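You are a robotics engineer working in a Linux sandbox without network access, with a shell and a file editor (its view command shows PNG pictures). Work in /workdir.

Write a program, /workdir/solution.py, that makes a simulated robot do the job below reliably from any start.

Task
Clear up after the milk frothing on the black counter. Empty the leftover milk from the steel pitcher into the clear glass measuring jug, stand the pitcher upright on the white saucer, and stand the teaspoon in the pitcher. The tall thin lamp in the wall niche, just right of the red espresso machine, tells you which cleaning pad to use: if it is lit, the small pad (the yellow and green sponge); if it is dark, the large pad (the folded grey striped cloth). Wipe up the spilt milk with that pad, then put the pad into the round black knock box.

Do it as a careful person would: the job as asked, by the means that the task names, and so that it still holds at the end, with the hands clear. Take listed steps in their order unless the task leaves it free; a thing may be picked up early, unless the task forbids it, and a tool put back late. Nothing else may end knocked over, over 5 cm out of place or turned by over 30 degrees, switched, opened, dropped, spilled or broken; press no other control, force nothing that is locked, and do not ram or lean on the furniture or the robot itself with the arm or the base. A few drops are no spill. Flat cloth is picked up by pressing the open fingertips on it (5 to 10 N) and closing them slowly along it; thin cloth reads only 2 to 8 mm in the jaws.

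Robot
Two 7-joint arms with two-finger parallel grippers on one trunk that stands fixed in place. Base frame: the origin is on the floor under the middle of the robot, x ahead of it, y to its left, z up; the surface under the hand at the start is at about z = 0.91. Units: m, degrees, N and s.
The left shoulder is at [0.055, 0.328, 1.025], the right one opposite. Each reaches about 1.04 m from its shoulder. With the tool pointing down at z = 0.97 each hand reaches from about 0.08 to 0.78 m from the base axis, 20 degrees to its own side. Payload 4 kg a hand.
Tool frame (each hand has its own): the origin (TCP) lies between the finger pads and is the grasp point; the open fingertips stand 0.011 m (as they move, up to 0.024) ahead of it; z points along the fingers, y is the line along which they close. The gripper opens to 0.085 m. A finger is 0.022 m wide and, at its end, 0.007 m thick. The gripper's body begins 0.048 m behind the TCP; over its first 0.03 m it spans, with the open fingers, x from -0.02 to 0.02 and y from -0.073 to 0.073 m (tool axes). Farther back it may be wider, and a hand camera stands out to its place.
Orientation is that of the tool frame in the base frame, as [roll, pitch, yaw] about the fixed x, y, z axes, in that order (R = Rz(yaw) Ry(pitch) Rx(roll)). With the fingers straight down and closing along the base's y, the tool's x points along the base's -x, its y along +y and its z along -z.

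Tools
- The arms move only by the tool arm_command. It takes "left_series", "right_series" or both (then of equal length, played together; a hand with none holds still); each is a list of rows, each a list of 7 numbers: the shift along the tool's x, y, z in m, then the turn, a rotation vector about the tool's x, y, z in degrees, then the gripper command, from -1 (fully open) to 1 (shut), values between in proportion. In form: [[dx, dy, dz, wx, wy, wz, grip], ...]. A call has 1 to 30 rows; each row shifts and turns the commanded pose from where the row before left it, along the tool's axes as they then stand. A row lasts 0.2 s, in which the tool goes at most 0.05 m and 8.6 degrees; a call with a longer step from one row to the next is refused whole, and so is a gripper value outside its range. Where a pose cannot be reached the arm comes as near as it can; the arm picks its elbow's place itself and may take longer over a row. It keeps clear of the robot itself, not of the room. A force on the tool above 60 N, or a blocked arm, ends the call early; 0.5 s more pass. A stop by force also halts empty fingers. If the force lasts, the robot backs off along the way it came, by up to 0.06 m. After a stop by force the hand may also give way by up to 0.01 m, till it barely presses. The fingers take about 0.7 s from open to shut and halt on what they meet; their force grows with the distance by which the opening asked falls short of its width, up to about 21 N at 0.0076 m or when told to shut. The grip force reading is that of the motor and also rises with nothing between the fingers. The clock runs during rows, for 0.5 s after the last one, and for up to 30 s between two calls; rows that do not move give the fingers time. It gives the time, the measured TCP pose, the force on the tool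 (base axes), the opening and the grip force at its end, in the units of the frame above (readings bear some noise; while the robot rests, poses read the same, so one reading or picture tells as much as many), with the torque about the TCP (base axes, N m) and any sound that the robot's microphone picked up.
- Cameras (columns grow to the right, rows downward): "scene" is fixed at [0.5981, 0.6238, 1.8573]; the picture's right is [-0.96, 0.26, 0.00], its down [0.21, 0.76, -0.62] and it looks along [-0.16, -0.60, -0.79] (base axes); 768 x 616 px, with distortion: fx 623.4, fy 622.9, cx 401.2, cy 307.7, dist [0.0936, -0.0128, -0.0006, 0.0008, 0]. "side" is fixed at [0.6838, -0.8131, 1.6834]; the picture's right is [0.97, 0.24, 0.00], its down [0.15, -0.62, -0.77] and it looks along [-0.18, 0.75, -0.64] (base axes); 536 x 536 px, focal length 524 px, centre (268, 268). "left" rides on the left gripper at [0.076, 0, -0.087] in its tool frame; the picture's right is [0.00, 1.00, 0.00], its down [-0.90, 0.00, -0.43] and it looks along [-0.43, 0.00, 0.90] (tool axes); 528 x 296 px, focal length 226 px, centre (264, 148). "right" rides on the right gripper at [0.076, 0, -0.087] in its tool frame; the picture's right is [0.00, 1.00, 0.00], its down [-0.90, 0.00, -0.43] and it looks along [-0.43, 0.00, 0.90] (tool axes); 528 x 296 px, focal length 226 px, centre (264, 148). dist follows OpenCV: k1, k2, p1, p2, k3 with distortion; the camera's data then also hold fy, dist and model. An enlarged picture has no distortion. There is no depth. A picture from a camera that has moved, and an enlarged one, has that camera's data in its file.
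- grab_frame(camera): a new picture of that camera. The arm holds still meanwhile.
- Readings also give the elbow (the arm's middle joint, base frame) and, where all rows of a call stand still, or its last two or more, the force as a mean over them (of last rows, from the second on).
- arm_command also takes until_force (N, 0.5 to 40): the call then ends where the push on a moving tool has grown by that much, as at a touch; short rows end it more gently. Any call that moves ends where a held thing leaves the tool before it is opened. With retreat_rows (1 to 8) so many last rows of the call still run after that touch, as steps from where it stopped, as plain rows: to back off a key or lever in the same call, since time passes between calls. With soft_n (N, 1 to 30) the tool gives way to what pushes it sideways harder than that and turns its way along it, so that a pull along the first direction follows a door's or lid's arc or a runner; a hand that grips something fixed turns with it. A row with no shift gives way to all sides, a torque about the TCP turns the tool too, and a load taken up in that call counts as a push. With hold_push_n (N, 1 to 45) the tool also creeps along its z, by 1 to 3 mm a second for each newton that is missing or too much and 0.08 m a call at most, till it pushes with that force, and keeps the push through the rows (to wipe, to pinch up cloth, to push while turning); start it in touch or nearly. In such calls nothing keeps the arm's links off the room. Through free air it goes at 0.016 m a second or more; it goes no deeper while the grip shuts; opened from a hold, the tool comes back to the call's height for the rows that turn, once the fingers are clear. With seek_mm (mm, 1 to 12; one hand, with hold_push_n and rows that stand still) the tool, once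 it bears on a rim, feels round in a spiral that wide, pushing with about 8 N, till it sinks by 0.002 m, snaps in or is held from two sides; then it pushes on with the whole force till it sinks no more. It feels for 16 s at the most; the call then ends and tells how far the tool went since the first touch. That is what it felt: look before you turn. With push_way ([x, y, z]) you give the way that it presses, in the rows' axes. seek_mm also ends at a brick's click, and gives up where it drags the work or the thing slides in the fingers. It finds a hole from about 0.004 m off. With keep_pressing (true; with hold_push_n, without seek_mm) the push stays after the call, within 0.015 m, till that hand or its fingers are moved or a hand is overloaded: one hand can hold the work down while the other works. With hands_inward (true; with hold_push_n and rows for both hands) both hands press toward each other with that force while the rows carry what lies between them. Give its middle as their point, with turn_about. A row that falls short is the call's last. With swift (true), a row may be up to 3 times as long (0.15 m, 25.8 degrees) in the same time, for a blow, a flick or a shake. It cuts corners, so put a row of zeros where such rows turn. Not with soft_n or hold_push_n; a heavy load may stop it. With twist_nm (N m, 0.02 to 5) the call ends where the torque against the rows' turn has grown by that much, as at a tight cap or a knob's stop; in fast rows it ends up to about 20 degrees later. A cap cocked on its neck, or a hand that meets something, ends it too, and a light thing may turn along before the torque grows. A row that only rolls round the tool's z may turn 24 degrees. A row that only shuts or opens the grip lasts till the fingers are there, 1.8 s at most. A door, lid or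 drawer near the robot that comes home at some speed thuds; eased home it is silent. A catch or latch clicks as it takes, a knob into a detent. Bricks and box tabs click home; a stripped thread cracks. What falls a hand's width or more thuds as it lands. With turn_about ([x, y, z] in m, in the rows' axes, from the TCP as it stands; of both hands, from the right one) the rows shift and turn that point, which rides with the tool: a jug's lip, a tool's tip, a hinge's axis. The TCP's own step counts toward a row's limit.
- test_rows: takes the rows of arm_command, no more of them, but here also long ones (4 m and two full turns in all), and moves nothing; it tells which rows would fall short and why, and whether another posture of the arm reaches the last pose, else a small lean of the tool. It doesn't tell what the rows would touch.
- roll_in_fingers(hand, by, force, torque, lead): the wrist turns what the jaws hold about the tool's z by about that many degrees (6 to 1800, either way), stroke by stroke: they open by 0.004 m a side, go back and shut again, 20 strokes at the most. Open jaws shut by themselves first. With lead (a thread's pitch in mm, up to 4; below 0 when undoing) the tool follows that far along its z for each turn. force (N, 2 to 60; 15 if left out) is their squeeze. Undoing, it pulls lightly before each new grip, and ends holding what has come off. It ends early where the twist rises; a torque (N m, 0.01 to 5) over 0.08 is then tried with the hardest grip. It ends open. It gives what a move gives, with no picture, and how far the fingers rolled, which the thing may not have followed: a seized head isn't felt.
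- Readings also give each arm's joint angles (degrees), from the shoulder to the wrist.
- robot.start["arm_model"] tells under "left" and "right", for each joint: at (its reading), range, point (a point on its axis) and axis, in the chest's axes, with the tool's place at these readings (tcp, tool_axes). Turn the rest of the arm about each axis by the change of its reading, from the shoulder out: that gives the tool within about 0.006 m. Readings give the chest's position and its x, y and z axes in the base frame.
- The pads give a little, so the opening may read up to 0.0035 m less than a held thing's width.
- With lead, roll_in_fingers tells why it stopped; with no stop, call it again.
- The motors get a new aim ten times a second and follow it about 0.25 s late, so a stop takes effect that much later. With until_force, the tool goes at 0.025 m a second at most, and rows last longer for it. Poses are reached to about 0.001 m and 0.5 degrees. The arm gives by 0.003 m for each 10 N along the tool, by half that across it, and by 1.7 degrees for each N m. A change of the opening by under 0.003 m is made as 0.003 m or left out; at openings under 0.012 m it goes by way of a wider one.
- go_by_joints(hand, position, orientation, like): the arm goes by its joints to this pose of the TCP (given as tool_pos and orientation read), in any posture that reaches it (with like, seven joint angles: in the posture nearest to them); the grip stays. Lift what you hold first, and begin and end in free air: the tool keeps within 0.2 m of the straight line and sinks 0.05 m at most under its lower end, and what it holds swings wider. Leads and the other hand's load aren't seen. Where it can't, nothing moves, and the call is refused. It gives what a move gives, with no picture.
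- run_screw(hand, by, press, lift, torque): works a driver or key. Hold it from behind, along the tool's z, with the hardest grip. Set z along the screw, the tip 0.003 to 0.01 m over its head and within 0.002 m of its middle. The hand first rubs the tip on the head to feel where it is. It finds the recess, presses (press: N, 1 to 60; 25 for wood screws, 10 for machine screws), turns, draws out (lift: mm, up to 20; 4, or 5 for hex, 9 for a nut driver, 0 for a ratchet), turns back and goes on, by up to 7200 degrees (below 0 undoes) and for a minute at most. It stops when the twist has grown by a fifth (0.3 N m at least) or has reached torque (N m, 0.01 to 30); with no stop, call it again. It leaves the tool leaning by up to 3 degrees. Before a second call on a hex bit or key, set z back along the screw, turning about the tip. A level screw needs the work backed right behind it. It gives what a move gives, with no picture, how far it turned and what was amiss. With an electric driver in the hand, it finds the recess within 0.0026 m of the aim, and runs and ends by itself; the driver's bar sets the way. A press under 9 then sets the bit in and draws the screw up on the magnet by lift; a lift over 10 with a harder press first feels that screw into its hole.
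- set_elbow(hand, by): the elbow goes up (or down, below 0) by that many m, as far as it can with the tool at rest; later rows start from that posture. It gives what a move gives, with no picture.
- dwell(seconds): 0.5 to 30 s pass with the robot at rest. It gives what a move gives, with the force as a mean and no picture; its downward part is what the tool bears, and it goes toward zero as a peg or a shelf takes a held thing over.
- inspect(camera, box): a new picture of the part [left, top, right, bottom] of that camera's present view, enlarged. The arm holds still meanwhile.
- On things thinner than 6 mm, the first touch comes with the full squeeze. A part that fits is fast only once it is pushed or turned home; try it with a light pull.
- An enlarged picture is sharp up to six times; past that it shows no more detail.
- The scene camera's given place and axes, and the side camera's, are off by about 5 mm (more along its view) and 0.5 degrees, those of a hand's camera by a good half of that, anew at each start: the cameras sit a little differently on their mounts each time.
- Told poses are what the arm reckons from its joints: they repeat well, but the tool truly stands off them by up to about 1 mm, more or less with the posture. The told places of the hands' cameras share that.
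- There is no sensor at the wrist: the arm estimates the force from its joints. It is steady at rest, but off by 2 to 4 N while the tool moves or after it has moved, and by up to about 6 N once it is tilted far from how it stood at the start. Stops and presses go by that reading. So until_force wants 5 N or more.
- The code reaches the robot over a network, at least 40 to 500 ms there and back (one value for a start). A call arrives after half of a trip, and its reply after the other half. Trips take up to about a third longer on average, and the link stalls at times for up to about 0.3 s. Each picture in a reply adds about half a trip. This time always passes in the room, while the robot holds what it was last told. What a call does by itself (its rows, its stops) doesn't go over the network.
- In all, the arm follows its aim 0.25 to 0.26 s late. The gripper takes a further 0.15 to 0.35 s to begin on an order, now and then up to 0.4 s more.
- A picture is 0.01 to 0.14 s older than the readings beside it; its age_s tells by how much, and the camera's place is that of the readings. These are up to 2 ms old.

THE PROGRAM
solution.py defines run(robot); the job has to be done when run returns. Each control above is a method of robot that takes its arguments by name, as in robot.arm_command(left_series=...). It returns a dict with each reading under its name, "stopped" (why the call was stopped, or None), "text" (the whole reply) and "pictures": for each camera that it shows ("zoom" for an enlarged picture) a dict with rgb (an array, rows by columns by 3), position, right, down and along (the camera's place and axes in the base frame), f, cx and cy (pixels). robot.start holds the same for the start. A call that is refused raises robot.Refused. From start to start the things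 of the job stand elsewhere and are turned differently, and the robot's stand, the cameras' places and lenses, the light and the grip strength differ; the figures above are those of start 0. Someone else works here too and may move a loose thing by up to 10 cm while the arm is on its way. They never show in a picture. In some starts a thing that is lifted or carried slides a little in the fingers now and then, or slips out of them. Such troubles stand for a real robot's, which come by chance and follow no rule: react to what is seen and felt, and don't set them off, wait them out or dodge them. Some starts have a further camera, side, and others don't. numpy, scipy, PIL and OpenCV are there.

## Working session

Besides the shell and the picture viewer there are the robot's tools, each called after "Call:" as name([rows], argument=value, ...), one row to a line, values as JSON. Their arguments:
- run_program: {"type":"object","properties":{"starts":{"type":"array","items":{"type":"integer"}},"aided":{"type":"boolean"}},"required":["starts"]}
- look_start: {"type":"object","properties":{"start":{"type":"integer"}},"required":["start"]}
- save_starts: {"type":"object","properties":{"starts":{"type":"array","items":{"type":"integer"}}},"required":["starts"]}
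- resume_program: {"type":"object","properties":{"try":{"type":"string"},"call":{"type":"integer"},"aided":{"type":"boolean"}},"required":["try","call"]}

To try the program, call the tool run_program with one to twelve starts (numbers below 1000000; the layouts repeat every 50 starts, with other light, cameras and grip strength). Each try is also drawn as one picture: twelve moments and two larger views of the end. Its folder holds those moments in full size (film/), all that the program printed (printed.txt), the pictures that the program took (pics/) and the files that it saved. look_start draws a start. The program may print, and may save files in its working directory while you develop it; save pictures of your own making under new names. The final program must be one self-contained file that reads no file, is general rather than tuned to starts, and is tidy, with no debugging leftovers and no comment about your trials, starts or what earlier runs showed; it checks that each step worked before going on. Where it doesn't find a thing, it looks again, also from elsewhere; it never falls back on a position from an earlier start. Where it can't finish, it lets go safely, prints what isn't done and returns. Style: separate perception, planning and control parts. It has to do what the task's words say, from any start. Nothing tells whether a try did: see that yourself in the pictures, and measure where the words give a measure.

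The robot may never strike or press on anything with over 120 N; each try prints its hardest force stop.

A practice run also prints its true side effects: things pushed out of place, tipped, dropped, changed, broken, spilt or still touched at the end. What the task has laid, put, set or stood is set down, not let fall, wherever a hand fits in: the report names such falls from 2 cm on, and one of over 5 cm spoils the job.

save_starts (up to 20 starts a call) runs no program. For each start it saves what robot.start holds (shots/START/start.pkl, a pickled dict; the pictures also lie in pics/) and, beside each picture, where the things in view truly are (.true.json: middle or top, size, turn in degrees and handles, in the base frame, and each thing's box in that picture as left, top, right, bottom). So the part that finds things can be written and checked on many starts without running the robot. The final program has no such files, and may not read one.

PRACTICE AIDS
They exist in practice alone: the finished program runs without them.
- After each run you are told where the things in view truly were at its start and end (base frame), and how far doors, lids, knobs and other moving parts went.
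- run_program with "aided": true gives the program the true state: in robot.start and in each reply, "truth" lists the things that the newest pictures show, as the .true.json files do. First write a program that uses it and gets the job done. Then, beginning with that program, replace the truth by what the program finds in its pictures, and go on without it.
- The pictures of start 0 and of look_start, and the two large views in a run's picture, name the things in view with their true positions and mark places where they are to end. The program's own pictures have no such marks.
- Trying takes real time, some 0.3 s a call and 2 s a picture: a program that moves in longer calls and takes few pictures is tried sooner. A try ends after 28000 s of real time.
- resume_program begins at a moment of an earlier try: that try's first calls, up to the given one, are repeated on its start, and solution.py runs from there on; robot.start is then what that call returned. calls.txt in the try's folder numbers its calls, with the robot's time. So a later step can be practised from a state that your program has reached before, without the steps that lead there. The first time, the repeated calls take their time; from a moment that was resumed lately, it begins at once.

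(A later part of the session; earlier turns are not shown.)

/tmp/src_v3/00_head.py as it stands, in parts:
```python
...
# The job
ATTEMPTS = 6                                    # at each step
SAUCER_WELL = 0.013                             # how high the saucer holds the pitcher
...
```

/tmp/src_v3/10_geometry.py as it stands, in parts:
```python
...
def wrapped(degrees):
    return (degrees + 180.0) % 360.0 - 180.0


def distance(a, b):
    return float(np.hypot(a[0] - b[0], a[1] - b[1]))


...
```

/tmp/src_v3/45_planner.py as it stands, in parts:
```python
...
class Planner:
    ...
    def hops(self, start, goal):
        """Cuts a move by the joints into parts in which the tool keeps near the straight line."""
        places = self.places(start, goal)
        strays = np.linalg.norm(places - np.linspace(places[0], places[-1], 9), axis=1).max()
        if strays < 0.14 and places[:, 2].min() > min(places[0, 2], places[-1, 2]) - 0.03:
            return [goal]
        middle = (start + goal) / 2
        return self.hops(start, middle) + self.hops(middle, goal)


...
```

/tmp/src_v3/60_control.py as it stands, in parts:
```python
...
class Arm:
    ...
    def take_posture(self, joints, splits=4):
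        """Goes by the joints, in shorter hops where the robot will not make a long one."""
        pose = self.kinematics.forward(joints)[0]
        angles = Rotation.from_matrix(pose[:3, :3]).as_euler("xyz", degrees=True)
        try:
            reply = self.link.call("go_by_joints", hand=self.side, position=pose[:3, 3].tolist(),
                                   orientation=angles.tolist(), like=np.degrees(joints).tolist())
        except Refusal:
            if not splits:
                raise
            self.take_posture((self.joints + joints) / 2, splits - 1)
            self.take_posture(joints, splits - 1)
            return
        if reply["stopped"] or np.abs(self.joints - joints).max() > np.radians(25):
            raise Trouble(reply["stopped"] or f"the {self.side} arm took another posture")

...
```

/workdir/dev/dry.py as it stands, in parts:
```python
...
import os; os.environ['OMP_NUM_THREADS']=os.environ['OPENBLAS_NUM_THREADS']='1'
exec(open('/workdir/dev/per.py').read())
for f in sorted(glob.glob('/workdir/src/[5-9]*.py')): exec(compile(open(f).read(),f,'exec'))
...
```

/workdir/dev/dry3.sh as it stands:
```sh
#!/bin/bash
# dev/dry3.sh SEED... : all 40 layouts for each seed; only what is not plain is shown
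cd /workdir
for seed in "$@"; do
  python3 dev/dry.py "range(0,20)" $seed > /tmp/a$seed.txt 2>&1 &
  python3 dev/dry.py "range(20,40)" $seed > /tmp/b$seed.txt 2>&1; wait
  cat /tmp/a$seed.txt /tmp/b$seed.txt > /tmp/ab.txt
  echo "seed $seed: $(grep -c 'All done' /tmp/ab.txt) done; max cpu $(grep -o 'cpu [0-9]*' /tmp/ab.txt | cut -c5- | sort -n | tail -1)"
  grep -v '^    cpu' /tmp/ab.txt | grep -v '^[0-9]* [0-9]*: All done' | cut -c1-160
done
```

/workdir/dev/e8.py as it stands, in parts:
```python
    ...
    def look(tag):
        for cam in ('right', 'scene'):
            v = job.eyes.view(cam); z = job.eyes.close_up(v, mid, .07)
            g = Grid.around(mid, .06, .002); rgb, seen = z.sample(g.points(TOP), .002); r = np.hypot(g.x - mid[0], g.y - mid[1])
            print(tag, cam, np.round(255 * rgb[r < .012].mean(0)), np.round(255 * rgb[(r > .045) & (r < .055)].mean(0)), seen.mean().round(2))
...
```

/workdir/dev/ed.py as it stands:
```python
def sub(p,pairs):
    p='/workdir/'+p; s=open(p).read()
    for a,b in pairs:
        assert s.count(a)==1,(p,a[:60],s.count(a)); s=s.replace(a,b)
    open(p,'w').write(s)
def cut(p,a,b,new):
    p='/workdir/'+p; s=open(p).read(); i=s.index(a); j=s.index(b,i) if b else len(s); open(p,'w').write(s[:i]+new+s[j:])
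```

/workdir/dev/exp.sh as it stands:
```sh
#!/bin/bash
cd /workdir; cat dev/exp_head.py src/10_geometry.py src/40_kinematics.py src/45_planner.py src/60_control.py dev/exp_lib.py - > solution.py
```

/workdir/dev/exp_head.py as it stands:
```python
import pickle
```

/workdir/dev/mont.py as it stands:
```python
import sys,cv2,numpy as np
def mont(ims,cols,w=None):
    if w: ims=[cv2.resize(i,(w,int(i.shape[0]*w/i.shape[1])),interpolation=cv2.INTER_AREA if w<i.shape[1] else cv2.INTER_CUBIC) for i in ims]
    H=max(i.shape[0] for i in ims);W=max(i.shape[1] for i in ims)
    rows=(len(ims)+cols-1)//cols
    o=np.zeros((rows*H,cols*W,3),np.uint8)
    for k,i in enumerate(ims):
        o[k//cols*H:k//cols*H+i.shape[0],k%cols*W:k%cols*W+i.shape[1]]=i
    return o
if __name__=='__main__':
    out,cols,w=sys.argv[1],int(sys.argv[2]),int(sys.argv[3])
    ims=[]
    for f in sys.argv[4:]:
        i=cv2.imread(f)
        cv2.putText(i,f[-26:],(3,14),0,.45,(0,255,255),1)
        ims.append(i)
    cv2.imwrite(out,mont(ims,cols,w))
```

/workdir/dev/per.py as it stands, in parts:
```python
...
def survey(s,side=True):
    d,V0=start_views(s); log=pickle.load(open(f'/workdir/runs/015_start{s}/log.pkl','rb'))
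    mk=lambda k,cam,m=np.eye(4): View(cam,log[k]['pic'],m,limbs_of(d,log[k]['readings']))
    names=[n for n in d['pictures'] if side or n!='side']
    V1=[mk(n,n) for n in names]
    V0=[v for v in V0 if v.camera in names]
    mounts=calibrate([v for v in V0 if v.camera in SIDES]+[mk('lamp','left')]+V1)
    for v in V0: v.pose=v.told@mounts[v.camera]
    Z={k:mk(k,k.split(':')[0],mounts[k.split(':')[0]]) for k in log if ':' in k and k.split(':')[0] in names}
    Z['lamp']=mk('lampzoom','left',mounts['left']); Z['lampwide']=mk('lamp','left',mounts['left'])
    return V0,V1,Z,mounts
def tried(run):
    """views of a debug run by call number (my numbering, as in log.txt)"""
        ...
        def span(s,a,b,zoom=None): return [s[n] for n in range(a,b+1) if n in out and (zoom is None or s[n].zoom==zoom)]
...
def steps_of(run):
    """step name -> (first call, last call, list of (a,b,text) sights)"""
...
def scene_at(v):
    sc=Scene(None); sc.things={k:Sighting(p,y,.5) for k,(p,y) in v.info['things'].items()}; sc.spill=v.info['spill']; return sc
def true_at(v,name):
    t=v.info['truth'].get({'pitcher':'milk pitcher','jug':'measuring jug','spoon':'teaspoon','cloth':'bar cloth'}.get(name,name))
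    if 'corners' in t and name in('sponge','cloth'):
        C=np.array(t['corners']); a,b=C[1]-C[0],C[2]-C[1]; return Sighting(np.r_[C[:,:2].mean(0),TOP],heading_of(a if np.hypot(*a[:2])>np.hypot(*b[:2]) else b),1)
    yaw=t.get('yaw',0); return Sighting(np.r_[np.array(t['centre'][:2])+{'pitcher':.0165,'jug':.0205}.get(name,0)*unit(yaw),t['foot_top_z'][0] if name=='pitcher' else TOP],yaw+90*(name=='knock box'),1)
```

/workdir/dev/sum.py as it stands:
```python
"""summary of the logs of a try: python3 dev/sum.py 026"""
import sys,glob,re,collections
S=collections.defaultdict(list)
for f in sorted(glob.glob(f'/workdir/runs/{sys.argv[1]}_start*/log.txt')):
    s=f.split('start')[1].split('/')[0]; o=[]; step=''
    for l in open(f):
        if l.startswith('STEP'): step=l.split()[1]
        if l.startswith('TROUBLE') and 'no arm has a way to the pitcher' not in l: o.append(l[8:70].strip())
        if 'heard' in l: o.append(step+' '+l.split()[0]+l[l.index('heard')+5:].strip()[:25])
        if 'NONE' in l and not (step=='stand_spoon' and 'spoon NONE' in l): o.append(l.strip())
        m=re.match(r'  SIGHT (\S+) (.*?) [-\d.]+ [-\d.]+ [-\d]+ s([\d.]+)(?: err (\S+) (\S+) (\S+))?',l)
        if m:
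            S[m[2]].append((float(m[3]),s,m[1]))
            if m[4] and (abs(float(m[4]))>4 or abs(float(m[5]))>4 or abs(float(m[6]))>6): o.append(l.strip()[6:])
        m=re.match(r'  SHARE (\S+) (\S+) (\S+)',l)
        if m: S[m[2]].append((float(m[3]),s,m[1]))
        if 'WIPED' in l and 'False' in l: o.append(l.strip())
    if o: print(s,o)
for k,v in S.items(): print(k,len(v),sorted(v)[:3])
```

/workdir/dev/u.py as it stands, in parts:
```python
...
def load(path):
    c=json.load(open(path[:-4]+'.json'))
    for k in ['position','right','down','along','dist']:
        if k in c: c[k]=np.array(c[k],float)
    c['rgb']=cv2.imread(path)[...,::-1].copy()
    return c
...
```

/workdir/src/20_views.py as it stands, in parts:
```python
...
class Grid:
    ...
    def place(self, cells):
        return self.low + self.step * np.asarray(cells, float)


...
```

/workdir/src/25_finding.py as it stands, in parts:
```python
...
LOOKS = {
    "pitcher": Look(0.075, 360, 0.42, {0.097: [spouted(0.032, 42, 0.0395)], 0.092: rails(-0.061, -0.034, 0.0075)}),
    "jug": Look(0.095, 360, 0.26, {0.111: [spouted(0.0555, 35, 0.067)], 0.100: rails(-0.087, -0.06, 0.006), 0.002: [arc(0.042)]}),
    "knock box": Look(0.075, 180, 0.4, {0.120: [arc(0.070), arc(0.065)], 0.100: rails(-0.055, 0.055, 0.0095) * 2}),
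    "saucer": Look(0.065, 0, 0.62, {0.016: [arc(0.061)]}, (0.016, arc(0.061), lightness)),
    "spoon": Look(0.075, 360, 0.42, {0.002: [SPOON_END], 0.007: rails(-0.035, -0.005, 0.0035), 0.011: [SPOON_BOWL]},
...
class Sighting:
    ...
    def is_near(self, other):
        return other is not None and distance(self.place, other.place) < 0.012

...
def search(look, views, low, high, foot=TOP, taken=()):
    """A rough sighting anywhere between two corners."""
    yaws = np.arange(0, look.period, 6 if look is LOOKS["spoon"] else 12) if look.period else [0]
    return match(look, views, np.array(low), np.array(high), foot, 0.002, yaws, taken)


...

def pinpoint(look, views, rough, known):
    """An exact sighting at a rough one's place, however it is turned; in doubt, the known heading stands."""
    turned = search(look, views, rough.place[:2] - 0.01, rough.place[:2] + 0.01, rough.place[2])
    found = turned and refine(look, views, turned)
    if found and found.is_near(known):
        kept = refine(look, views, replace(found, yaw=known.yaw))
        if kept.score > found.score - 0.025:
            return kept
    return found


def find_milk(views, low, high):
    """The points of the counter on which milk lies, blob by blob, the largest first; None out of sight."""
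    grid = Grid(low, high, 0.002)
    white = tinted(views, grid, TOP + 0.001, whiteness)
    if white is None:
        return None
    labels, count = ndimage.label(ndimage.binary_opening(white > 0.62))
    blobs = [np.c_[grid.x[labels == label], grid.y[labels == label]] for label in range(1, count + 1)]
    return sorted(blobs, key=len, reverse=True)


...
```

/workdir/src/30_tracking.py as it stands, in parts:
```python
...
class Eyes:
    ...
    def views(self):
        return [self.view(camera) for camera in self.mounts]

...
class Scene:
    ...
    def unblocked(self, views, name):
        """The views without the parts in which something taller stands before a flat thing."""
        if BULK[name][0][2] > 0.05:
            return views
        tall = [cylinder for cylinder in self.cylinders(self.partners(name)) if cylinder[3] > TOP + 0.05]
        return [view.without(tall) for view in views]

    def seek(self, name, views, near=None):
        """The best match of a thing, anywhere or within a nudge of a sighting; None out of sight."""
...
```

```bash
cd /workdir && python3 - <<'EOF'
exec(open('/workdir/dev/ed.py').read())
cut('src/25_finding.py','def pinpoint(','def find_milk(','''def pinpoint(look, views, rough, known):
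    """An exact sighting at a rough one's place, however it is turned; in doubt, the known heading stands."""
    fit = functools.partial(match, look, views, rough.place[:2] - 0.015, rough.place[:2] + 0.015, rough.place[2], 0.001)
    found = fit(np.arange(-4, look.period + 5, 4) if look.period else [0])
    if found and found.is_near(known):
        kept = fit([known.yaw])
        if kept.score > found.score - 0.035:
            return kept
    return found


''')
sub('src/45_planner.py',[('''        """Cuts a move by the joints into parts in which the tool keeps near the straight line."""
        places = self.places(start, goal)
        strays = np.linalg.norm(places - np.linspace(places[0], places[-1], 9), axis=1).max()
        if strays < 0.14 and places[:, 2].min() > min(places[0, 2], places[-1, 2]) - 0.03:
''','''        """Cuts a move by the joints into parts in which the tool keeps near the straight line; short ones for an upright load."""
        places = self.places(start, goal)
        strays = np.linalg.norm(places - np.linspace(places[0], places[-1], 9), axis=1).max()
        short = self.upright is None or np.abs(goal - start).max() < np.radians(50)
        if short and strays < 0.14 and places[:, 2].min() > min(places[0, 2], places[-1, 2]) - 0.03:
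''')])
sub('src/60_control.py',[('''        if reply["stopped"] or np.abs(self.joints - joints).max() > np.radians(25):''','''        if reply["stopped"] or np.abs(self.joints - joints)[3:].max() > np.radians(25):''')])
EOF
cat > dev/replay.py <<'EOF'
"""replays the sightings of tries offline: python3 dev/replay.py GLOB PART"""
exec(open('/workdir/dev/per.py').read())
runs=[r.split('/')[-1] for r in sorted(glob.glob('/workdir/runs/'+sys.argv[1]))][int(sys.argv[2])::2]
N=0; T=0; worst={}
for r in runs:
    t=tried(r); st=steps_of(r)
    for step in st:
        for a,b,txt in st[step][2]:
            name=next(n for n in LOOKS if txt.startswith(n)); look=LOOKS[name]
            z=t.span(a,b,True); w=t.span(a,b,False)
            if not z or 'NONE' in txt: continue
            sc=scene_at(w[0]); known=sc.things.get(name); tr=true_at(z[0],name)
            if known and abs(wrapped(2*(known.yaw-tr.yaw)))<30 and name=='knock box': known.yaw=tr.yaw+.7
            rough=sc.seek(name,w,known); t0=time.time(); f=pinpoint(look,sc.unblocked(z,name),rough,known); T+=time.time()-t0; N+=1
            P=look.period or 1e-9; e=(f.yaw-tr.yaw+P/2)%P-P/2; d=1000*distance(f.place,tr.place)
            if abs(e)>3.5 or d>5.5: print(r,step,a,name,'%.2f e%.0f d%.0f'%(f.score,e,d),flush=True)
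print(N,T/N)
EOF
(python3 dev/replay.py '02[67]_*' 0 & python3 dev/replay.py '02[67]_*' 1; wait)
```

```text
026_start31 stand_pitcher 76 saucer 0.82 e-0 d6Traceback (most recent call last):
  File "/workdir/dev/replay.py", line 14, in <module>
    rough=sc.seek(name,w,known); t0=time.time(); f=pinpoint(look,sc.unblocked(z,name),rough,known); T+=time.time()-t0; N+=1
  File "/workdir/src/30_tracking.py", line 95, in seek
    rough = search(LOOKS[name], views, *self.open_counter(), TOP, taken)
                                        ~~~~~~~~~~~~~~~~~^^
  File "/workdir/src/30_tracking.py", line 66, in open_counter
    return self.machine + OPEN_COUNTER[0], self.machine + OPEN_COUNTER[1]
           ~~~~~~~~~~~~~^~~~~~~~~~~~~~~~~
TypeError: unsupported operand type(s) for +: 'NoneType' and 'tuple'
Traceback (most recent call last):
  File "/workdir/dev/replay.py", line 14, in <module>
    rough=sc.seek(name,w,known); t0=time.time(); f=pinpoint(look,sc.unblocked(z,name),rough,known); T+=time.time()-t0; N+=1
  File "/workdir/src/30_tracking.py", line 95, in seek
    rough = search(LOOKS[name], views, *self.open_counter(), TOP, taken)
                                        ~~~~~~~~~~~~~~~~~^^
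  File "/workdir/src/30_tracking.py", line 66, in open_counter
    return self.machine + OPEN_COUNTER[0], self.machine + OPEN_COUNTER[1]
           ~~~~~~~~~~~~~^~~~~~~~~~~~~~~~~
TypeError: unsupported operand type(s) for +: 'NoneType' and 'tuple'
```

```bash
cd /workdir && sed -i 's/rough=sc.seek(name,w,known);/rough=sc.seek(name,w,known or tr);/' dev/replay.py && (python3 dev/replay.py '02[67]_*' 0 & python3 dev/replay.py '02[67]_*' 1; wait)
```

```text
026_start31 stand_pitcher 76 saucer 0.82 e-0 d6
027_start33 empty_pitcher 41 jug 0.43 e6 d3
153 0.6932980967502967
157 0.6751811792896052
```

```bash
cd /workdir && cat > /tmp/t9.py <<'EOF'
exec(open('/workdir/dev/per.py').read())
runs=[r.split('/')[-1] for r in sorted(glob.glob('/workdir/runs/027_*'))][int(sys.argv[1])::2]
import collections; S=collections.defaultdict(list)
for r in runs:
    t=tried(r); st=steps_of(r)
    for step in st:
        for a,b,txt in st[step][2]:
            name=next(n for n in LOOKS if txt.startswith(n)); z=t.span(a,b,True); w=t.span(a,b,False)
            if name not in('spoon','sponge') or not z or 'NONE' in txt: continue
            sc=scene_at(w[0]); c=true_at(z[0],name).place
            for other in ('jug','pitcher','knock box'):
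                if distance(c,true_at(z[0],other).place)<.2: continue
                look=LOOKS[other]
                for k,zz in (('all',z),('one',z[:1])):
                    f=search(look,zz,c[:2]-.05,c[:2]+.05); f=pinpoint(look,zz,f,None); S[other,k].append(round(f.score,2))
for k,v in S.items(): print(k,sorted(v)[::-1])
EOF
(python3 /tmp/t9.py 0 > /tmp/a.txt & python3 /tmp/t9.py 1 > /tmp/b.txt; wait); cat /tmp/a.txt /tmp/b.txt
```

```text
('jug', 'all') [0.18, 0.13, 0.12, 0.12, 0.12, 0.12, 0.11, 0.1, 0.1, 0.1, 0.09, 0.08, 0.08, 0.08]
('jug', 'one') [0.22, 0.19, 0.18, 0.18, 0.16, 0.16, 0.14, 0.13, 0.13, 0.13, 0.12, 0.12, 0.11, 0.1]
('pitcher', 'all') [0.23, 0.21, 0.2, 0.18, 0.17, 0.17, 0.16, 0.16, 0.15, 0.15, 0.14, 0.13, 0.13]
('pitcher', 'one') [0.33, 0.32, 0.31, 0.26, 0.25, 0.25, 0.25, 0.24, 0.22, 0.2, 0.19, 0.19, 0.19]
('knock box', 'all') [0.16, 0.11, 0.11, 0.11, 0.1, 0.1, 0.09, 0.09, 0.09, 0.08, 0.07, 0.07, 0.07, 0.06]
('knock box', 'one') [0.25, 0.16, 0.16, 0.15, 0.14, 0.14, 0.13, 0.12, 0.12, 0.12, 0.11, 0.11, 0.1, 0.09]
('jug', 'all') [0.17, 0.15, 0.14, 0.12, 0.12, 0.12, 0.12, 0.11, 0.11, 0.1, 0.09]
('jug', 'one') [0.18, 0.17, 0.16, 0.15, 0.15, 0.14, 0.14, 0.14, 0.11, 0.11, 0.1]
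('pitcher', 'all') [0.22, 0.21, 0.2, 0.2, 0.15, 0.15, 0.15, 0.14, 0.14, 0.13, 0.13, 0.13]
('pitcher', 'one') [0.32, 0.32, 0.3, 0.26, 0.25, 0.24, 0.22, 0.21, 0.19, 0.18, 0.17, 0.16]
('knock box', 'all') [0.15, 0.11, 0.11, 0.09, 0.09, 0.08, 0.08, 0.07, 0.07, 0.06, 0.06, 0.06]
('knock box', 'one') [0.17, 0.15, 0.12, 0.12, 0.12, 0.11, 0.1, 0.09, 0.09, 0.09, 0.09, 0.08]
```

View /workdir/runs/027_start18/film.png

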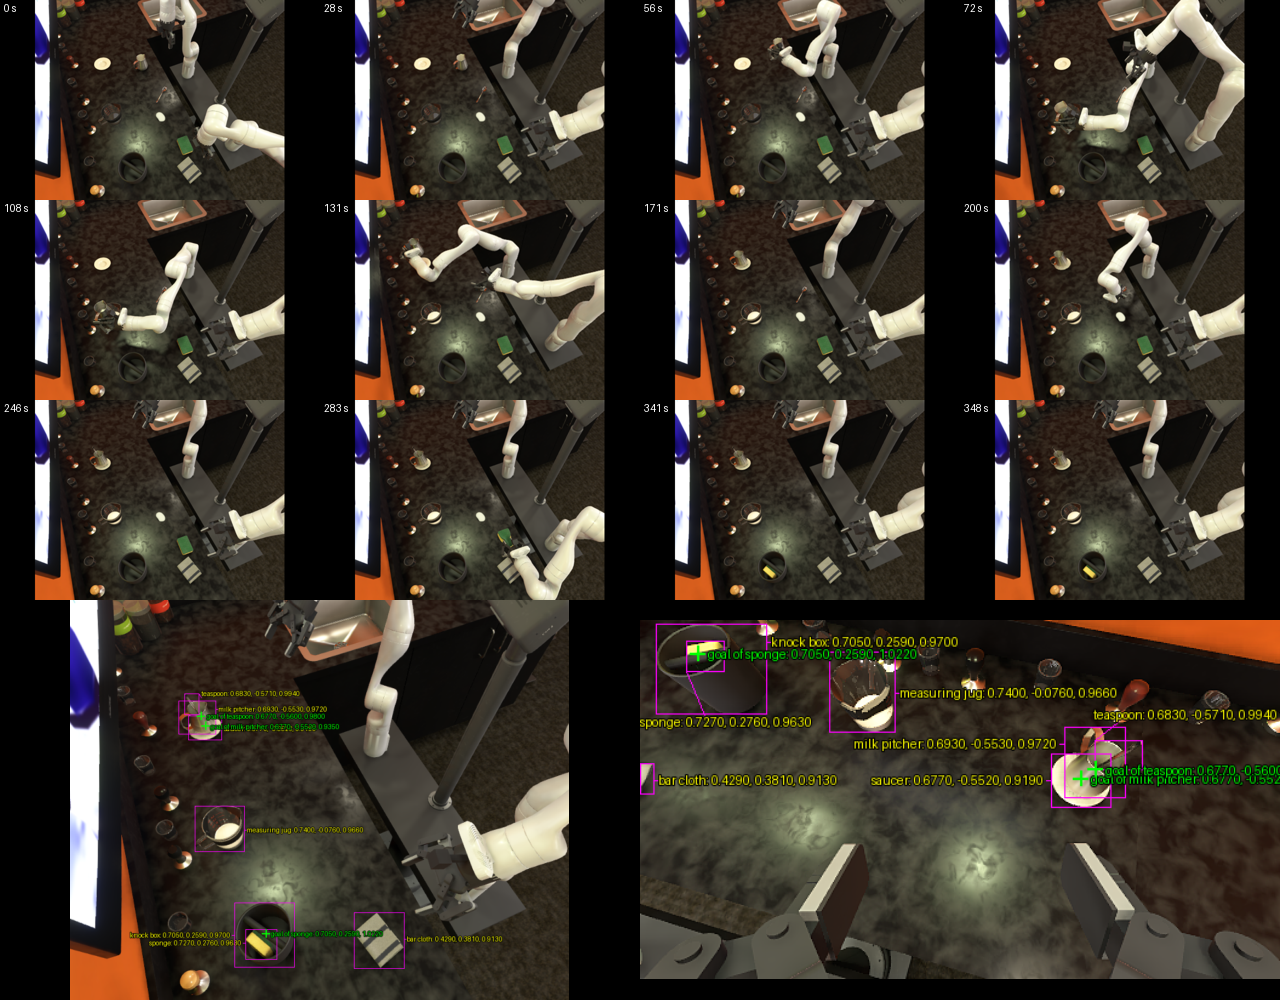

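```bash
cd /workdir && cat > dev/falls.py <<'EOF'
import pickle,glob,sys,re
for f in sorted(glob.glob(f'/workdir/runs/{sys.argv[1]}_start*/views.pkl')):
    D=pickle.load(open(f,'rb')); o=[]
    for name,tn,z in (('spoon','teaspoon',.9935),('sponge','sponge',.9635)):
        h=[d for d in D if any(a[2] and a[2][0]==name for a in d['arms'].values()) and tn in d['truth']]
        o.append('%.0f'%(1000*(h[-1]['truth'][tn]['centre'][2]-z)) if h else '-')
    print(f.split('/')[-2][9:]+':'+'/'.join(o),end='  ')
print()
EOF
python3 dev/falls.py 026; python3 dev/falls.py 027
```

```text
10:10/-  14:11/60  17:8/51  19:12/48  22:11/50  23:10/20  24:7/23  31:6/-  4:9/49  5:9/49  7:8/68  8:10/42  
15:8/47  16:10/45  18:12/30  20:10/49  25:9/41  26:9/46  27:9/19  28:11/50  29:8/50  30:9/42  33:8/52  34:9/46  
```

```bash
cd /workdir && sed -i 's/^ATTEMPTS = 6 /ATTEMPTS = 8 /' src/00_head.py && ATT=1 dev/dry3.sh 0 && dev/build.sh dev/debug.py
```

```text
seed 0: 40 done; max cpu 27
1935 solution.py
```

Call:
run_program(starts=[85,86,87,88,89,82,151,252,353,456,559,663], aided=true)

```text
start 85: the program ran to its end; ended at 311 s after 206 calls; force stops 0; side effects: none; picture: runs/028_start85/film.png
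truly, at the start (base frame, m): milk pitcher middle [0.541, -0.103, 0.958], turned -85.0 degrees; measuring jug middle [0.752, -0.04, 0.966], turned -114.0 degrees; saucer middle [0.702, -0.489, 0.919], turned -6.0 degrees; teaspoon middle [0.404, -0.149, 0.917], turned 49.0 degrees; sponge middle [0.683, 0.151, 0.926]; knock box middle [0.735, 0.404, 0.97], turned 175.0 degrees
truly, at the end (base frame, m): milk pitcher middle [0.715, -0.484, 0.972], turned -161.0 degrees; measuring jug middle [0.752, -0.04, 0.966], turned -114.0 degrees; saucer middle [0.702, -0.489, 0.919], turned -6.0 degrees; teaspoon middle [0.701, -0.505, 0.994], turned 104.0 degrees; sponge middle [0.696, 0.407, 0.963]; knock box middle [0.732, 0.406, 0.97], turned 174.0 degrees; right steam knob middle [0.711, 0.588, 1.346], turned to -0.0 degrees (shut 0.0, open 120.0); right steam arm middle [0.764, 0.533, 1.205], turned to 0.0 degrees (shut 0.0, open 100.0); bar cloth middle [0.479, 0.381, 0.913], its own corners [[0.427, 0.425, 0.911], [0.425, 0.419, 0.913], [0.426, 0.418, 0.914], [0.429, 0.422, 0.917]], 28% lying open
truly, parts that move: right steam arm turns from 0 (shut) to 100 (open) degrees: 0 at the start, 0 to 0 on the way, 0 at the end; right steam knob turns from 0 (shut) to 120 (open) degrees: -0 at the start, -0 to -0 on the way, -0 at the end; wall television button slides from 0 (shut) to 2 (open) mm: -0 at the start, -0 to -0 on the way, -0 at the end; right flush button slides from 0 (shut) to 2 (open) mm: -0 at the start, -0 to -0 on the way, -0 at the end; right double shot button slides from 0 (shut) to 2 (open) mm: -0 at the start, -0 to -0 on the way, -0 at the end
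All done.

start 86: the program ran to its end; ended at 273 s after 205 calls; force stops 0; side effects: none; picture: runs/028_start86/film.png
truly, at the start (base frame, m): milk pitcher middle [0.491, -0.474, 0.958], turned -137.0 degrees; measuring jug middle [0.701, 0.145, 0.966], turned -89.0 degrees; saucer middle [0.715, -0.071, 0.919], turned -24.0 degrees; teaspoon middle [0.361, -0.335, 0.917], turned -16.0 degrees; sponge middle [0.546, 0.233, 0.926]; knock box middle [0.711, 0.444, 0.97], turned -149.0 degrees
truly, at the end (base frame, m): milk pitcher middle [0.718, -0.056, 0.972], turned -88.0 degrees; measuring jug middle [0.701, 0.145, 0.966], turned -89.0 degrees; saucer middle [0.715, -0.071, 0.919], turned -24.0 degrees; teaspoon middle [0.722, -0.057, 0.994], turned -101.0 degrees; sponge middle [0.731, 0.461, 0.963]; knock box middle [0.711, 0.444, 0.97], turned -149.0 degrees; right steam knob middle [0.661, 0.638, 1.346], turned to -0.0 degrees (shut 0.0, open 120.0); right steam arm middle [0.714, 0.583, 1.205], turned to 0.0 degrees (shut 0.0, open 100.0); wall television button middle [0.757, -0.549, 1.431], slid to -0.0 (shut 0.0, open 0.002); bar cloth middle [0.429, 0.431, 0.913], its own corners [[0.377, 0.475, 0.911], [0.375, 0.469, 0.913], [0.376, 0.468, 0.914], [0.379, 0.472, 0.917]], 28% lying open
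truly, parts that move: right steam arm turns from 0 (shut) to 100 (open) degrees: 0 at the start, 0 to 0 on the way, 0 at the end; right steam knob turns from 0 (shut) to 120 (open) degrees: -0 at the start, -0 to -0 on the way, -0 at the end; wall television button slides from 0 (shut) to 2 (open) mm: -0 at the start, -0 to -0 on the way, -0 at the end; right flush button slides from 0 (shut) to 2 (open) mm: -0 at the start, -0 to -0 on the way, -0 at the end; right double shot button slides from 0 (shut) to 2 (open) mm: -0 at the start, -0 to -0 on the way, -0 at the end
All done.

start 87: the program ran to its end; ended at 328 s after 205 calls; force stops 0; side effects: none; picture: runs/028_start87/film.png
truly, at the start (base frame, m): milk pitcher middle [0.382, -0.159, 0.958], turned -160.0 degrees; measuring jug middle [0.737, -0.077, 0.966], turned -34.0 degrees; saucer middle [0.776, -0.349, 0.919], turned 39.0 degrees; teaspoon middle [0.375, 0.062, 0.917], turned -105.0 degrees; sponge middle [0.648, 0.068, 0.926]; knock box middle [0.761, 0.342, 0.97], turned -51.0 degrees
truly, at the end (base frame, m): milk pitcher middle [0.765, -0.359, 0.972], turned 31.0 degrees; measuring jug middle [0.737, -0.077, 0.966], turned -34.0 degrees; saucer middle [0.776, -0.349, 0.919], turned 39.0 degrees; teaspoon middle [0.787, -0.338, 0.994], turned -116.0 degrees; sponge middle [0.778, 0.324, 0.963]; knock box middle [0.761, 0.342, 0.97], turned -51.0 degrees; right steam knob middle [0.711, 0.638, 1.346], turned to -0.0 degrees (shut 0.0, open 120.0); bar cloth middle [0.479, 0.431, 0.913], its own corners [[0.427, 0.475, 0.911], [0.425, 0.469, 0.913], [0.426, 0.468, 0.914], [0.429, 0.472, 0.917]], 28% lying open; right steam arm middle [0.764, 0.583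, 1.205], turned to 0.0 degrees (shut 0.0, open 100.0)
truly, parts that move: right steam arm turns from 0 (shut) to 100 (open) degrees: 0 at the start, 0 to 0 on the way, 0 at the end; right steam knob turns from 0 (shut) to 120 (open) degrees: -0 at the start, -0 to -0 on the way, -0 at the end
All done.

start 88: the program ran to its end; ended at 398 s after 216 calls; force stops 0; side effects: none; picture: runs/028_start88/film.png
truly, at the start (base frame, m): milk pitcher middle [0.403, -0.489, 0.958], turned 51.0 degrees; measuring jug middle [0.73, 0.109, 0.966], turned -114.0 degrees; saucer middle [0.693, -0.54, 0.919], turned 33.0 degrees; teaspoon middle [0.386, -0.233, 0.917], turned 124.0 degrees; sponge middle [0.42, 0.174, 0.926]; knock box middle [0.611, 0.439, 0.97], turned -141.0 degrees; bar cloth middle [0.429, 0.381, 0.913], its own corners [[0.377, 0.425, 0.911], [0.375, 0.419, 0.913], [0.376, 0.418, 0.914], [0.379, 0.422, 0.917]], 28% lying open; right steam arm middle [0.714, 0.533, 1.205], turned to 0.0 degrees (shut 0.0, open 100.0); right steam knob middle [0.661, 0.588, 1.346], turned to -0.0 degrees (shut 0.0, open 120.0)
truly, at the end (base frame, m): milk pitcher middle [0.678, -0.546, 0.972], turned 15.0 degrees; measuring jug middle [0.73, 0.109, 0.966], turned -114.0 degrees; saucer middle [0.693, -0.54, 0.919], turned 33.0 degrees; teaspoon middle [0.697, -0.556, 0.993], turned 95.0 degrees; sponge middle [0.582, 0.416, 0.963]; knock box middle [0.611, 0.439, 0.97], turned -141.0 degrees; right steam knob middle [0.661, 0.588, 1.346], turned to -0.0 degrees (shut 0.0, open 120.0); right steam arm middle [0.714, 0.533, 1.205], turned to 0.0 degrees (shut 0.0, open 100.0); bar cloth middle [0.429, 0.381, 0.913], its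 own corners [[0.377, 0.425, 0.911], [0.375, 0.419, 0.913], [0.376, 0.418, 0.914], [0.379, 0.422, 0.917]], 28% lying open; wall television button middle [0.757, -0.599, 1.431], slid to -0.0 (shut 0.0, open 0.002)
truly, parts that move: right steam arm turns from 0 (shut) to 100 (open) degrees: 0 at the start, 0 to 0 on the way, 0 at the end; right steam knob turns from 0 (shut) to 120 (open) degrees: -0 at the start, -0 to -0 on the way, -0 at the end; wall television button slides from 0 (shut) to 2 (open) mm: -0 at the start, -0 to -0 on the way, -0 at the end; right flush button slides from 0 (shut) to 2 (open) mm: -0 at the start, -0 to -0 on the way, -0 at the end
All done.

start 89: the program ran to its end; ended at 337 s after 213 calls; force stops 0; side effects: none; picture: runs/028_start89/film.png
truly, at the start (base frame, m): milk pitcher middle [0.492, -0.238, 0.958], turned 83.0 degrees; measuring jug middle [0.653, -0.07, 0.966], turned -11.0 degrees; saucer middle [0.644, -0.338, 0.919], turned 160.0 degrees; teaspoon middle [0.311, -0.195, 0.917], turned -157.0 degrees; sponge middle [0.314, 0.335, 0.926]; knock box middle [0.608, 0.433, 0.97], turned 44.0 degrees
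truly, at the end (base frame, m): milk pitcher middle [0.628, -0.342, 0.972], turned 1.0 degrees; measuring jug middle [0.653, -0.07, 0.966], turned -11.0 degrees; saucer middle [0.644, -0.338, 0.919], turned 160.0 degrees; teaspoon middle [0.658, -0.346, 0.993], turned 137.0 degrees; sponge middle [0.625, 0.451, 0.963]; knock box middle [0.608, 0.433, 0.97], turned 44.0 degrees; wall television button middle [0.707, -0.499, 1.431], slid to -0.0 (shut 0.0, open 0.002); right steam knob middle [0.611, 0.688, 1.346], turned to -0.0 degrees (shut 0.0, open 120.0); right steam arm middle [0.664, 0.633, 1.205], turned to 0.0 degrees (shut 0.0, open 100.0); bar cloth middle [0.379, 0.481, 0.913], its own corners [[0.327, 0.525, 0.911], [0.325, 0.519, 0.913], [0.326, 0.518, 0.914], [0.329, 0.522, 0.917]], 28% lying open
truly, parts that move: right steam arm turns from 0 (shut) to 100 (open) degrees: 0 at the start, 0 to 0 on the way, 0 at the end; right steam knob turns from 0 (shut) to 120 (open) degrees: -0 at the start, -0 to -0 on the way, -0 at the end; wall television button slides from 0 (shut) to 2 (open) mm: -0 at the start, -0 to -0 on the way, -0 at the end
empty_pitcher: the left arm took another posture
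All done.

start 82: the program ran to its end; ended at 302 s after 206 calls; force stops 0; side effects: none; picture: runs/028_start82/film.png
truly, at the start (base frame, m): milk pitcher middle [0.614, -0.206, 0.958], turned -160.0 degrees; measuring jug middle [0.744, 0.107, 0.966], turned 72.0 degrees; saucer middle [0.692, -0.347, 0.919], turned 9.0 degrees; teaspoon middle [0.347, -0.013, 0.917], turned 166.0 degrees; sponge middle [0.5, 0.307, 0.926]; knock box middle [0.734, 0.416, 0.97], turned 177.0 degrees
truly, at the end (base frame, m): milk pitcher middle [0.706, -0.347, 0.972], turned -164.0 degrees; measuring jug middle [0.744, 0.107, 0.966], turned 72.0 degrees; saucer middle [0.692, -0.347, 0.919], turned 10.0 degrees; teaspoon middle [0.693, -0.367, 0.994], turned 98.0 degrees; sponge middle [0.757, 0.415, 0.964]; knock box middle [0.734, 0.416, 0.97], turned 177.0 degrees; right steam knob middle [0.661, 0.638, 1.346], turned to -0.0 degrees (shut 0.0, open 120.0); right steam arm middle [0.714, 0.583, 1.205], turned to 0.0 degrees (shut 0.0, open 100.0); wall television button middle [0.757, -0.549, 1.431], slid to -0.0 (shut 0.0, open 0.002); bar cloth middle [0.429, 0.431, 0.913], its own corners [[0.377, 0.475, 0.911], [0.375, 0.469, 0.913], [0.376, 0.468, 0.914], [0.379, 0.472, 0.917]], 28% lying open
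truly, parts that move: right steam arm turns from 0 (shut) to 100 (open) degrees: 0 at the start, 0 to 0 on the way, 0 at the end; right steam knob turns from 0 (shut) to 120 (open) degrees: -0 at the start, -0 to -0 on the way, -0 at the end; wall television button slides from 0 (shut) to 2 (open) mm: -0 at the start, -0 to -0 on the way, -0 at the end
All done.

start 151: the program ran to its end; ended at 388 s after 220 calls; force stops 0; side effects: none; picture: runs/028_start151/film.png
truly, at the start (base frame, m): milk pitcher middle [0.55, -0.423, 0.958], turned 85.0 degrees; measuring jug middle [0.712, 0.094, 0.966], turned 38.0 degrees; saucer middle [0.71, -0.295, 0.919], turned -135.0 degrees; teaspoon middle [0.513, -0.187, 0.917], turned -55.0 degrees; sponge middle [0.609, 0.313, 0.926]; knock box middle [0.778, 0.382, 0.97], turned 4.0 degrees
truly, at the end (base frame, m): milk pitcher middle [0.725, -0.295, 0.972], turned -152.0 degrees; measuring jug middle [0.712, 0.094, 0.966], turned 38.0 degrees; saucer middle [0.709, -0.295, 0.919], turned -133.0 degrees; teaspoon middle [0.724, -0.296, 0.993], turned -160.0 degrees; sponge middle [0.803, 0.387, 0.963]; knock box middle [0.778, 0.382, 0.97], turned 4.0 degrees; right steam knob middle [0.661, 0.638, 1.346], turned to -0.0 degrees (shut 0.0, open 120.0); right steam arm middle [0.714, 0.583, 1.205], turned to 0.0 degrees (shut 0.0, open 100.0); wall television button middle [0.757, -0.549, 1.431], slid to -0.0 (shut 0.0, open 0.002); bar cloth middle [0.429, 0.431, 0.913], its own corners [[0.377, 0.475, 0.911], [0.375, 0.469, 0.913], [0.376, 0.468, 0.914], [0.379, 0.472, 0.917]], 28% lying open
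truly, parts that move: right steam arm turns from 0 (shut) to 100 (open) degrees: 0 at the start, 0 to 0 on the way, 0 at the end; right steam knob turns from 0 (shut) to 120 (open) degrees: -0 at the start, -0 to -0 on the way, -0 at the end; wall television button slides from 0 (shut) to 2 (open) mm: -0 at the start, -0 to -0 on the way, -0 at the end
All done.

start 252: the program ran to its end; ended at 340 s after 205 calls; force stops 0; side effects: none; picture: runs/028_start252/film.png
truly, at the start (base frame, m): milk pitcher middle [0.314, -0.103, 0.958], turned -149.0 degrees; measuring jug middle [0.57, -0.087, 0.966], turned 0.0 degrees; saucer middle [0.628, -0.397, 0.919], turned 125.0 degrees; teaspoon middle [0.337, -0.384, 0.917], turned -148.0 degrees; sponge middle [0.508, 0.122, 0.926]; knock box middle [0.648, 0.287, 0.97], turned -178.0 degrees; bar cloth middle [0.379, 0.431, 0.913], its own corners [[0.327, 0.475, 0.911], [0.325, 0.469, 0.913], [0.326, 0.468, 0.914], [0.329, 0.472, 0.917]], 28% lying open; right steam arm middle [0.664, 0.583, 1.205], turned to 0.0 degrees (shut 0.0, open 100.0); right steam knob middle [0.611, 0.638, 1.346], turned to -0.0 degrees (shut 0.0, open 120.0)
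truly, at the end (base frame, m): milk pitcher middle [0.617, -0.409, 0.972], turned 32.0 degrees; measuring jug middle [0.57, -0.087, 0.966], turned 0.0 degrees; saucer middle [0.628, -0.397, 0.919], turned 125.0 degrees; teaspoon middle [0.643, -0.394, 0.993], turned -160.0 degrees; sponge middle [0.673, 0.287, 0.963]; knock box middle [0.648, 0.287, 0.97], turned -178.0 degrees; right steam knob middle [0.611, 0.638, 1.346], turned to -0.0 degrees (shut 0.0, open 120.0); right steam arm middle [0.664, 0.583, 1.205], turned to 0.0 degrees (shut 0.0, open 100.0); wall television button middle [0.707, -0.549, 1.431], slid to -0.0 (shut 0.0, open 0.002); bar cloth middle [0.379, 0.431, 0.913], its own corners [[0.327, 0.475, 0.911], [0.325, 0.469, 0.913], [0.326, 0.468, 0.914], [0.329, 0.472, 0.917]], 28% lying open
truly, parts that move: right steam arm turns from 0 (shut) to 100 (open) degrees: 0 at the start, 0 to 0 on the way, 0 at the end; right steam knob turns from 0 (shut) to 120 (open) degrees: -0 at the start, -0 to -0 on the way, -0 at the end; wall television button slides from 0 (shut) to 2 (open) mm: -0 at the start, -0 to -0 on the way, -0 at the end
All done.

start 353: the program ran to its end; ended at 297 s after 199 calls; force stops 0; side effects: none; picture: runs/028_start353/film.png
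truly, at the start (base frame, m): milk pitcher middle [0.502, -0.419, 0.958], turned -160.0 degrees; measuring jug middle [0.644, -0.106, 0.966], turned 130.0 degrees; saucer middle [0.655, -0.347, 0.919], turned 3.0 degrees; teaspoon middle [0.369, -0.124, 0.917], turned 169.0 degrees; sponge middle [0.34, 0.149, 0.926]; knock box middle [0.525, 0.259, 0.97], turned 19.0 degrees; bar cloth middle [0.429, 0.431, 0.913], its own corners [[0.377, 0.475, 0.911], [0.375, 0.469, 0.913], [0.376, 0.468, 0.914], [0.379, 0.472, 0.917]], 28% lying open; right steam arm middle [0.714, 0.583, 1.205], turned to 0.0 degrees (shut 0.0, open 100.0)
truly, at the end (base frame, m): milk pitcher middle [0.666, -0.336, 0.972], turned -121.0 degrees; measuring jug middle [0.644, -0.106, 0.966], turned 130.0 degrees; saucer middle [0.655, -0.347, 0.919], turned 3.0 degrees; teaspoon middle [0.662, -0.367, 0.995], turned 102.0 degrees; sponge middle [0.548, 0.266, 0.963]; knock box middle [0.525, 0.259, 0.97], turned 19.0 degrees; right steam knob middle [0.661, 0.638, 1.346], turned to -0.0 degrees (shut 0.0, open 120.0); right steam arm middle [0.714, 0.583, 1.205], turned to 0.0 degrees (shut 0.0, open 100.0); wall television button middle [0.757, -0.549, 1.431], slid to -0.0 (shut 0.0, open 0.002); bar cloth middle [0.429, 0.431, 0.913], its own corners [[0.377, 0.475, 0.911], [0.375, 0.469, 0.913], [0.376, 0.468, 0.914], [0.379, 0.472, 0.917]], 28% lying open
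truly, parts that move: right steam arm turns from 0 (shut) to 100 (open) degrees: 0 at the start, 0 to 0 on the way, 0 at the end; right steam knob turns from 0 (shut) to 120 (open) degrees: -0 at the start, -0 to -0 on the way, -0 at the end; wall television button slides from 0 (shut) to 2 (open) mm: -0 at the start, -0 to -0 on the way, -0 at the end
All done.

start 456: the program ran to its end; ended at 294 s after 235 calls; force stops 0; side effects: none; picture: runs/028_start456/film.png
truly, at the start (base frame, m): milk pitcher middle [0.597, -0.428, 0.958], turned -8.0 degrees; measuring jug middle [0.725, 0.058, 0.966], turned -133.0 degrees; saucer middle [0.674, -0.268, 0.919], turned 170.0 degrees; teaspoon middle [0.413, -0.128, 0.917], turned -13.0 degrees; sponge middle [0.336, 0.111, 0.926]; knock box middle [0.747, 0.377, 0.97], turned -170.0 degrees
truly, at the end (base frame, m): milk pitcher middle [0.661, -0.267, 0.972], turned -1.0 degrees; measuring jug middle [0.725, 0.058, 0.966], turned -133.0 degrees; saucer middle [0.674, -0.268, 0.919], turned 170.0 degrees; teaspoon middle [0.69, -0.264, 0.994], turned -166.0 degrees; sponge middle [0.771, 0.38, 0.963]; knock box middle [0.747, 0.377, 0.97], turned -170.0 degrees; right steam knob middle [0.661, 0.638, 1.346], turned to -0.0 degrees (shut 0.0, open 120.0); right steam arm middle [0.714, 0.583, 1.205], turned to 0.0 degrees (shut 0.0, open 100.0); bar cloth middle [0.429, 0.431, 0.913], its own corners [[0.377, 0.475, 0.911], [0.375, 0.469, 0.913], [0.376, 0.468, 0.914], [0.379, 0.472, 0.917]], 28% lying open
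truly, parts that move: right steam arm turns from 0 (shut) to 100 (open) degrees: 0 at the start, 0 to 0 on the way, 0 at the end; right steam knob turns from 0 (shut) to 120 (open) degrees: -0 at the start, -0 to -0 on the way, -0 at the end
stand_spoon: stopped in row 8 (right hand): the held thing left the tool; the commanded pose is now the measured one
All done.

start 559: the program ran to its end; ended at 352 s after 219 calls; force stops 0; side effects: none; picture: runs/028_start559/film.png
truly, at the start (base frame, m): milk pitcher middle [0.433, -0.312, 0.958], turned 93.0 degrees; measuring jug middle [0.636, -0.028, 0.966], turned 65.0 degrees; saucer middle [0.678, -0.362, 0.919], turned 16.0 degrees; teaspoon middle [0.332, -0.087, 0.917], turned 53.0 degrees; sponge middle [0.496, 0.315, 0.926]; knock box middle [0.654, 0.192, 0.97], turned 108.0 degrees
truly, at the end (base frame, m): milk pitcher middle [0.668, -0.366, 0.972], turned 13.0 degrees; measuring jug middle [0.636, -0.028, 0.966], turned 65.0 degrees; saucer middle [0.679, -0.361, 0.919], turned 13.0 degrees; teaspoon middle [0.691, -0.378, 0.995], turned 116.0 degrees; sponge middle [0.661, 0.168, 0.963]; knock box middle [0.651, 0.192, 0.97], turned 107.0 degrees; right steam knob middle [0.661, 0.638, 1.346], turned to -0.0 degrees (shut 0.0, open 120.0); right steam arm middle [0.714, 0.583, 1.205], turned to 0.0 degrees (shut 0.0, open 100.0); bar cloth middle [0.429, 0.431, 0.913], its own corners [[0.377, 0.475, 0.911], [0.375, 0.469, 0.913], [0.376, 0.468, 0.914], [0.379, 0.472, 0.917]], 28% lying open
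truly, parts that move: right steam arm turns from 0 (shut) to 100 (open) degrees: 0 at the start, 0 to 0 on the way, 0 at the end; right steam knob turns from 0 (shut) to 120 (open) degrees: -0 at the start, -0 to -0 on the way, -0 at the end
All done.

start 663: the program ran to its end; ended at 257 s after 199 calls; force stops 0; side effects: none; picture: runs/028_start663/film.png
truly, at the start (base frame, m): milk pitcher middle [0.412, -0.282, 0.958], turned -151.0 degrees; measuring jug middle [0.728, 0.064, 0.966], turned 128.0 degrees; saucer middle [0.605, -0.241, 0.919], turned 57.0 degrees; teaspoon middle [0.502, -0.022, 0.917], turned 84.0 degrees; sponge middle [0.484, 0.259, 0.926]; knock box middle [0.646, 0.301, 0.97], turned 113.0 degrees
truly, at the end (base frame, m): milk pitcher middle [0.619, -0.233, 0.972], turned -145.0 degrees; measuring jug middle [0.728, 0.064, 0.966], turned 128.0 degrees; saucer middle [0.605, -0.241, 0.919], turned 58.0 degrees; teaspoon middle [0.614, -0.255, 0.994], turned 120.0 degrees; sponge middle [0.652, 0.272, 0.963]; knock box middle [0.646, 0.301, 0.97], turned 113.0 degrees; right steam arm middle [0.714, 0.633, 1.205], turned to 0.0 degrees (shut 0.0, open 100.0); bar cloth middle [0.429, 0.481, 0.913], its own corners [[0.377, 0.525, 0.911], [0.375, 0.519, 0.913], [0.376, 0.518, 0.914], [0.379, 0.522, 0.917]], 28% lying open
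truly, parts that move: right steam arm turns from 0 (shut) to 100 (open) degrees: 0 at the start, 0 to 0 on the way, 0 at the end
All done.
```

```bash
cd /workdir; python3 dev/sum.py 028 | sed -e "s/'SIGHT #[0-9-]* \(pitcher\|knock box\|saucer\) NONE',\? \?//g" -e "s/go_by_joints was refused: it found no way there; nothing moved/REF/g"; grep -B7 -A6 "another posture" runs/028_start89/log.txt | cut -c1-150
```

```text
151 ['#47-51 jug 0.729 0.111 38 s0.43 err 1 5 0', '#53-57 jug 0.729 0.112 38 s0.43 err 1 5 0', ]
252 []
353 []
456 ['stopped in row 8 (right hand): the held thing left the tool; t', ]
559 ['#53-57 jug 0.648 -0.015 64 s0.32 err 4 -5 -1', '#121-127 pitcher 0.686 -0.368 9 s0.49 err 1 -5 -4', ]
663 ['#168-173 knock box 0.644 0.300 15 s0.44 err -2 -1 -8', ]
82 []
85 ['#56-62 saucer 0.699 -0.484 0 s0.92 err -3 5 -0', ]
86 ['#36-40 jug 0.703 0.130 -86 s0.47 err 2 5 3', 'REF', 'REF', ]
87 []
88 []
89 ['the left arm took another posture', 'REF', 'REF', 'REF', 'REF']
pitcher 54 [(0.36, '87', '#115-121'), (0.42, '86', '#110-115'), (0.43, '82', '#118-122')]
jug 24 [(0.28, '456', '#40-46'), (0.31, '456', '#32-38'), (0.32, '559', '#46-51')]
lightness 12 [(0.63, '663', '#50'), (0.66, '353', '#51'), (0.69, '252', '#56')]
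saucer 25 [(0.44, '353', '#61-65'), (0.51, '89', '#64-69'), (0.57, '559', '#90-96')]
spoon 14 [(0.48, '456', '#115-121'), (0.5, '456', '#123-129'), (0.52, '353', '#86-92')]
sponge 12 [(0.55, '151', '#157-163'), (0.65, '82', '#146-152'), (0.71, '88', '#157-163')]
knock box 33 [(0.29, '87', '#182-187'), (0.33, '456', '#213-217'), (0.35, '353', '#176-181')]
yellowness 12 [(0.14, '82', '#206'), (0.14, '85', '#206'), (0.15, '252', '#205')]
  SURVEY saucer 0.645 -0.335 0 s0.94 err 1 3 0
  SURVEY spoon 0.314 -0.194 -156 s0.45 err 3 1 1
  SURVEY sponge 0.313 0.335 97 s0.75 err -1 0 -0
  SURVEY cloth 0.380 0.478 104 s0.62 err -2 -2 1
STEP empty_pitcher #14
  PLAN left cost 1.39/0.42 hd -9 dsc 24 cam 0.9 [ 0.49  -0.288  0.974] [ 67  51 -30  76 -85 -80  54]
#15 37/76 go_ l   [0.5745, -0.148, 1.4185] F [0.9, 4.8, -3.3] o 0.0852 0.0 [51, -2, 67, 2, 18, 12, -33]  
TROUBLE the left arm took another posture
  PLAN left cost 0.47/0.00 hd -15 dsc 45 cam 0.7 [0.4  0.37 1.33] [ 41 -28  30  86  10  74   7]
#16 42/84 go_ l   [0.3997, 0.3708, 1.3301] F [-0.1, 0.1, -2.3] o 0.0852 0.0 [0, 0, 0, 0, -1, 0, 1]  
  PLAN left cost 1.30/0.42 hd -9 dsc 24 cam 0.9 [ 0.49  -0.288  0.974] [  67   51  -30   76   95   80 -126]
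#21 53/107 go_ l   [0.3736, 0.1182, 1.2583] F [-1.5, 3.3, -0.5] o 0.0852 0.0 [-2, 0, -2, 0, 0, 0, 0]  
#22 57/114 go_ l   [0.4135, -0.2759, 1.0078] F [-0.8, 2.6, -0.5] o 0.0852 0.1 [1, -1, 2, 0, -1, -1, 0]  
  SIGHT #23-29 pitcher 0.495 -0.219 84 s0.78 err 1 2 1
```

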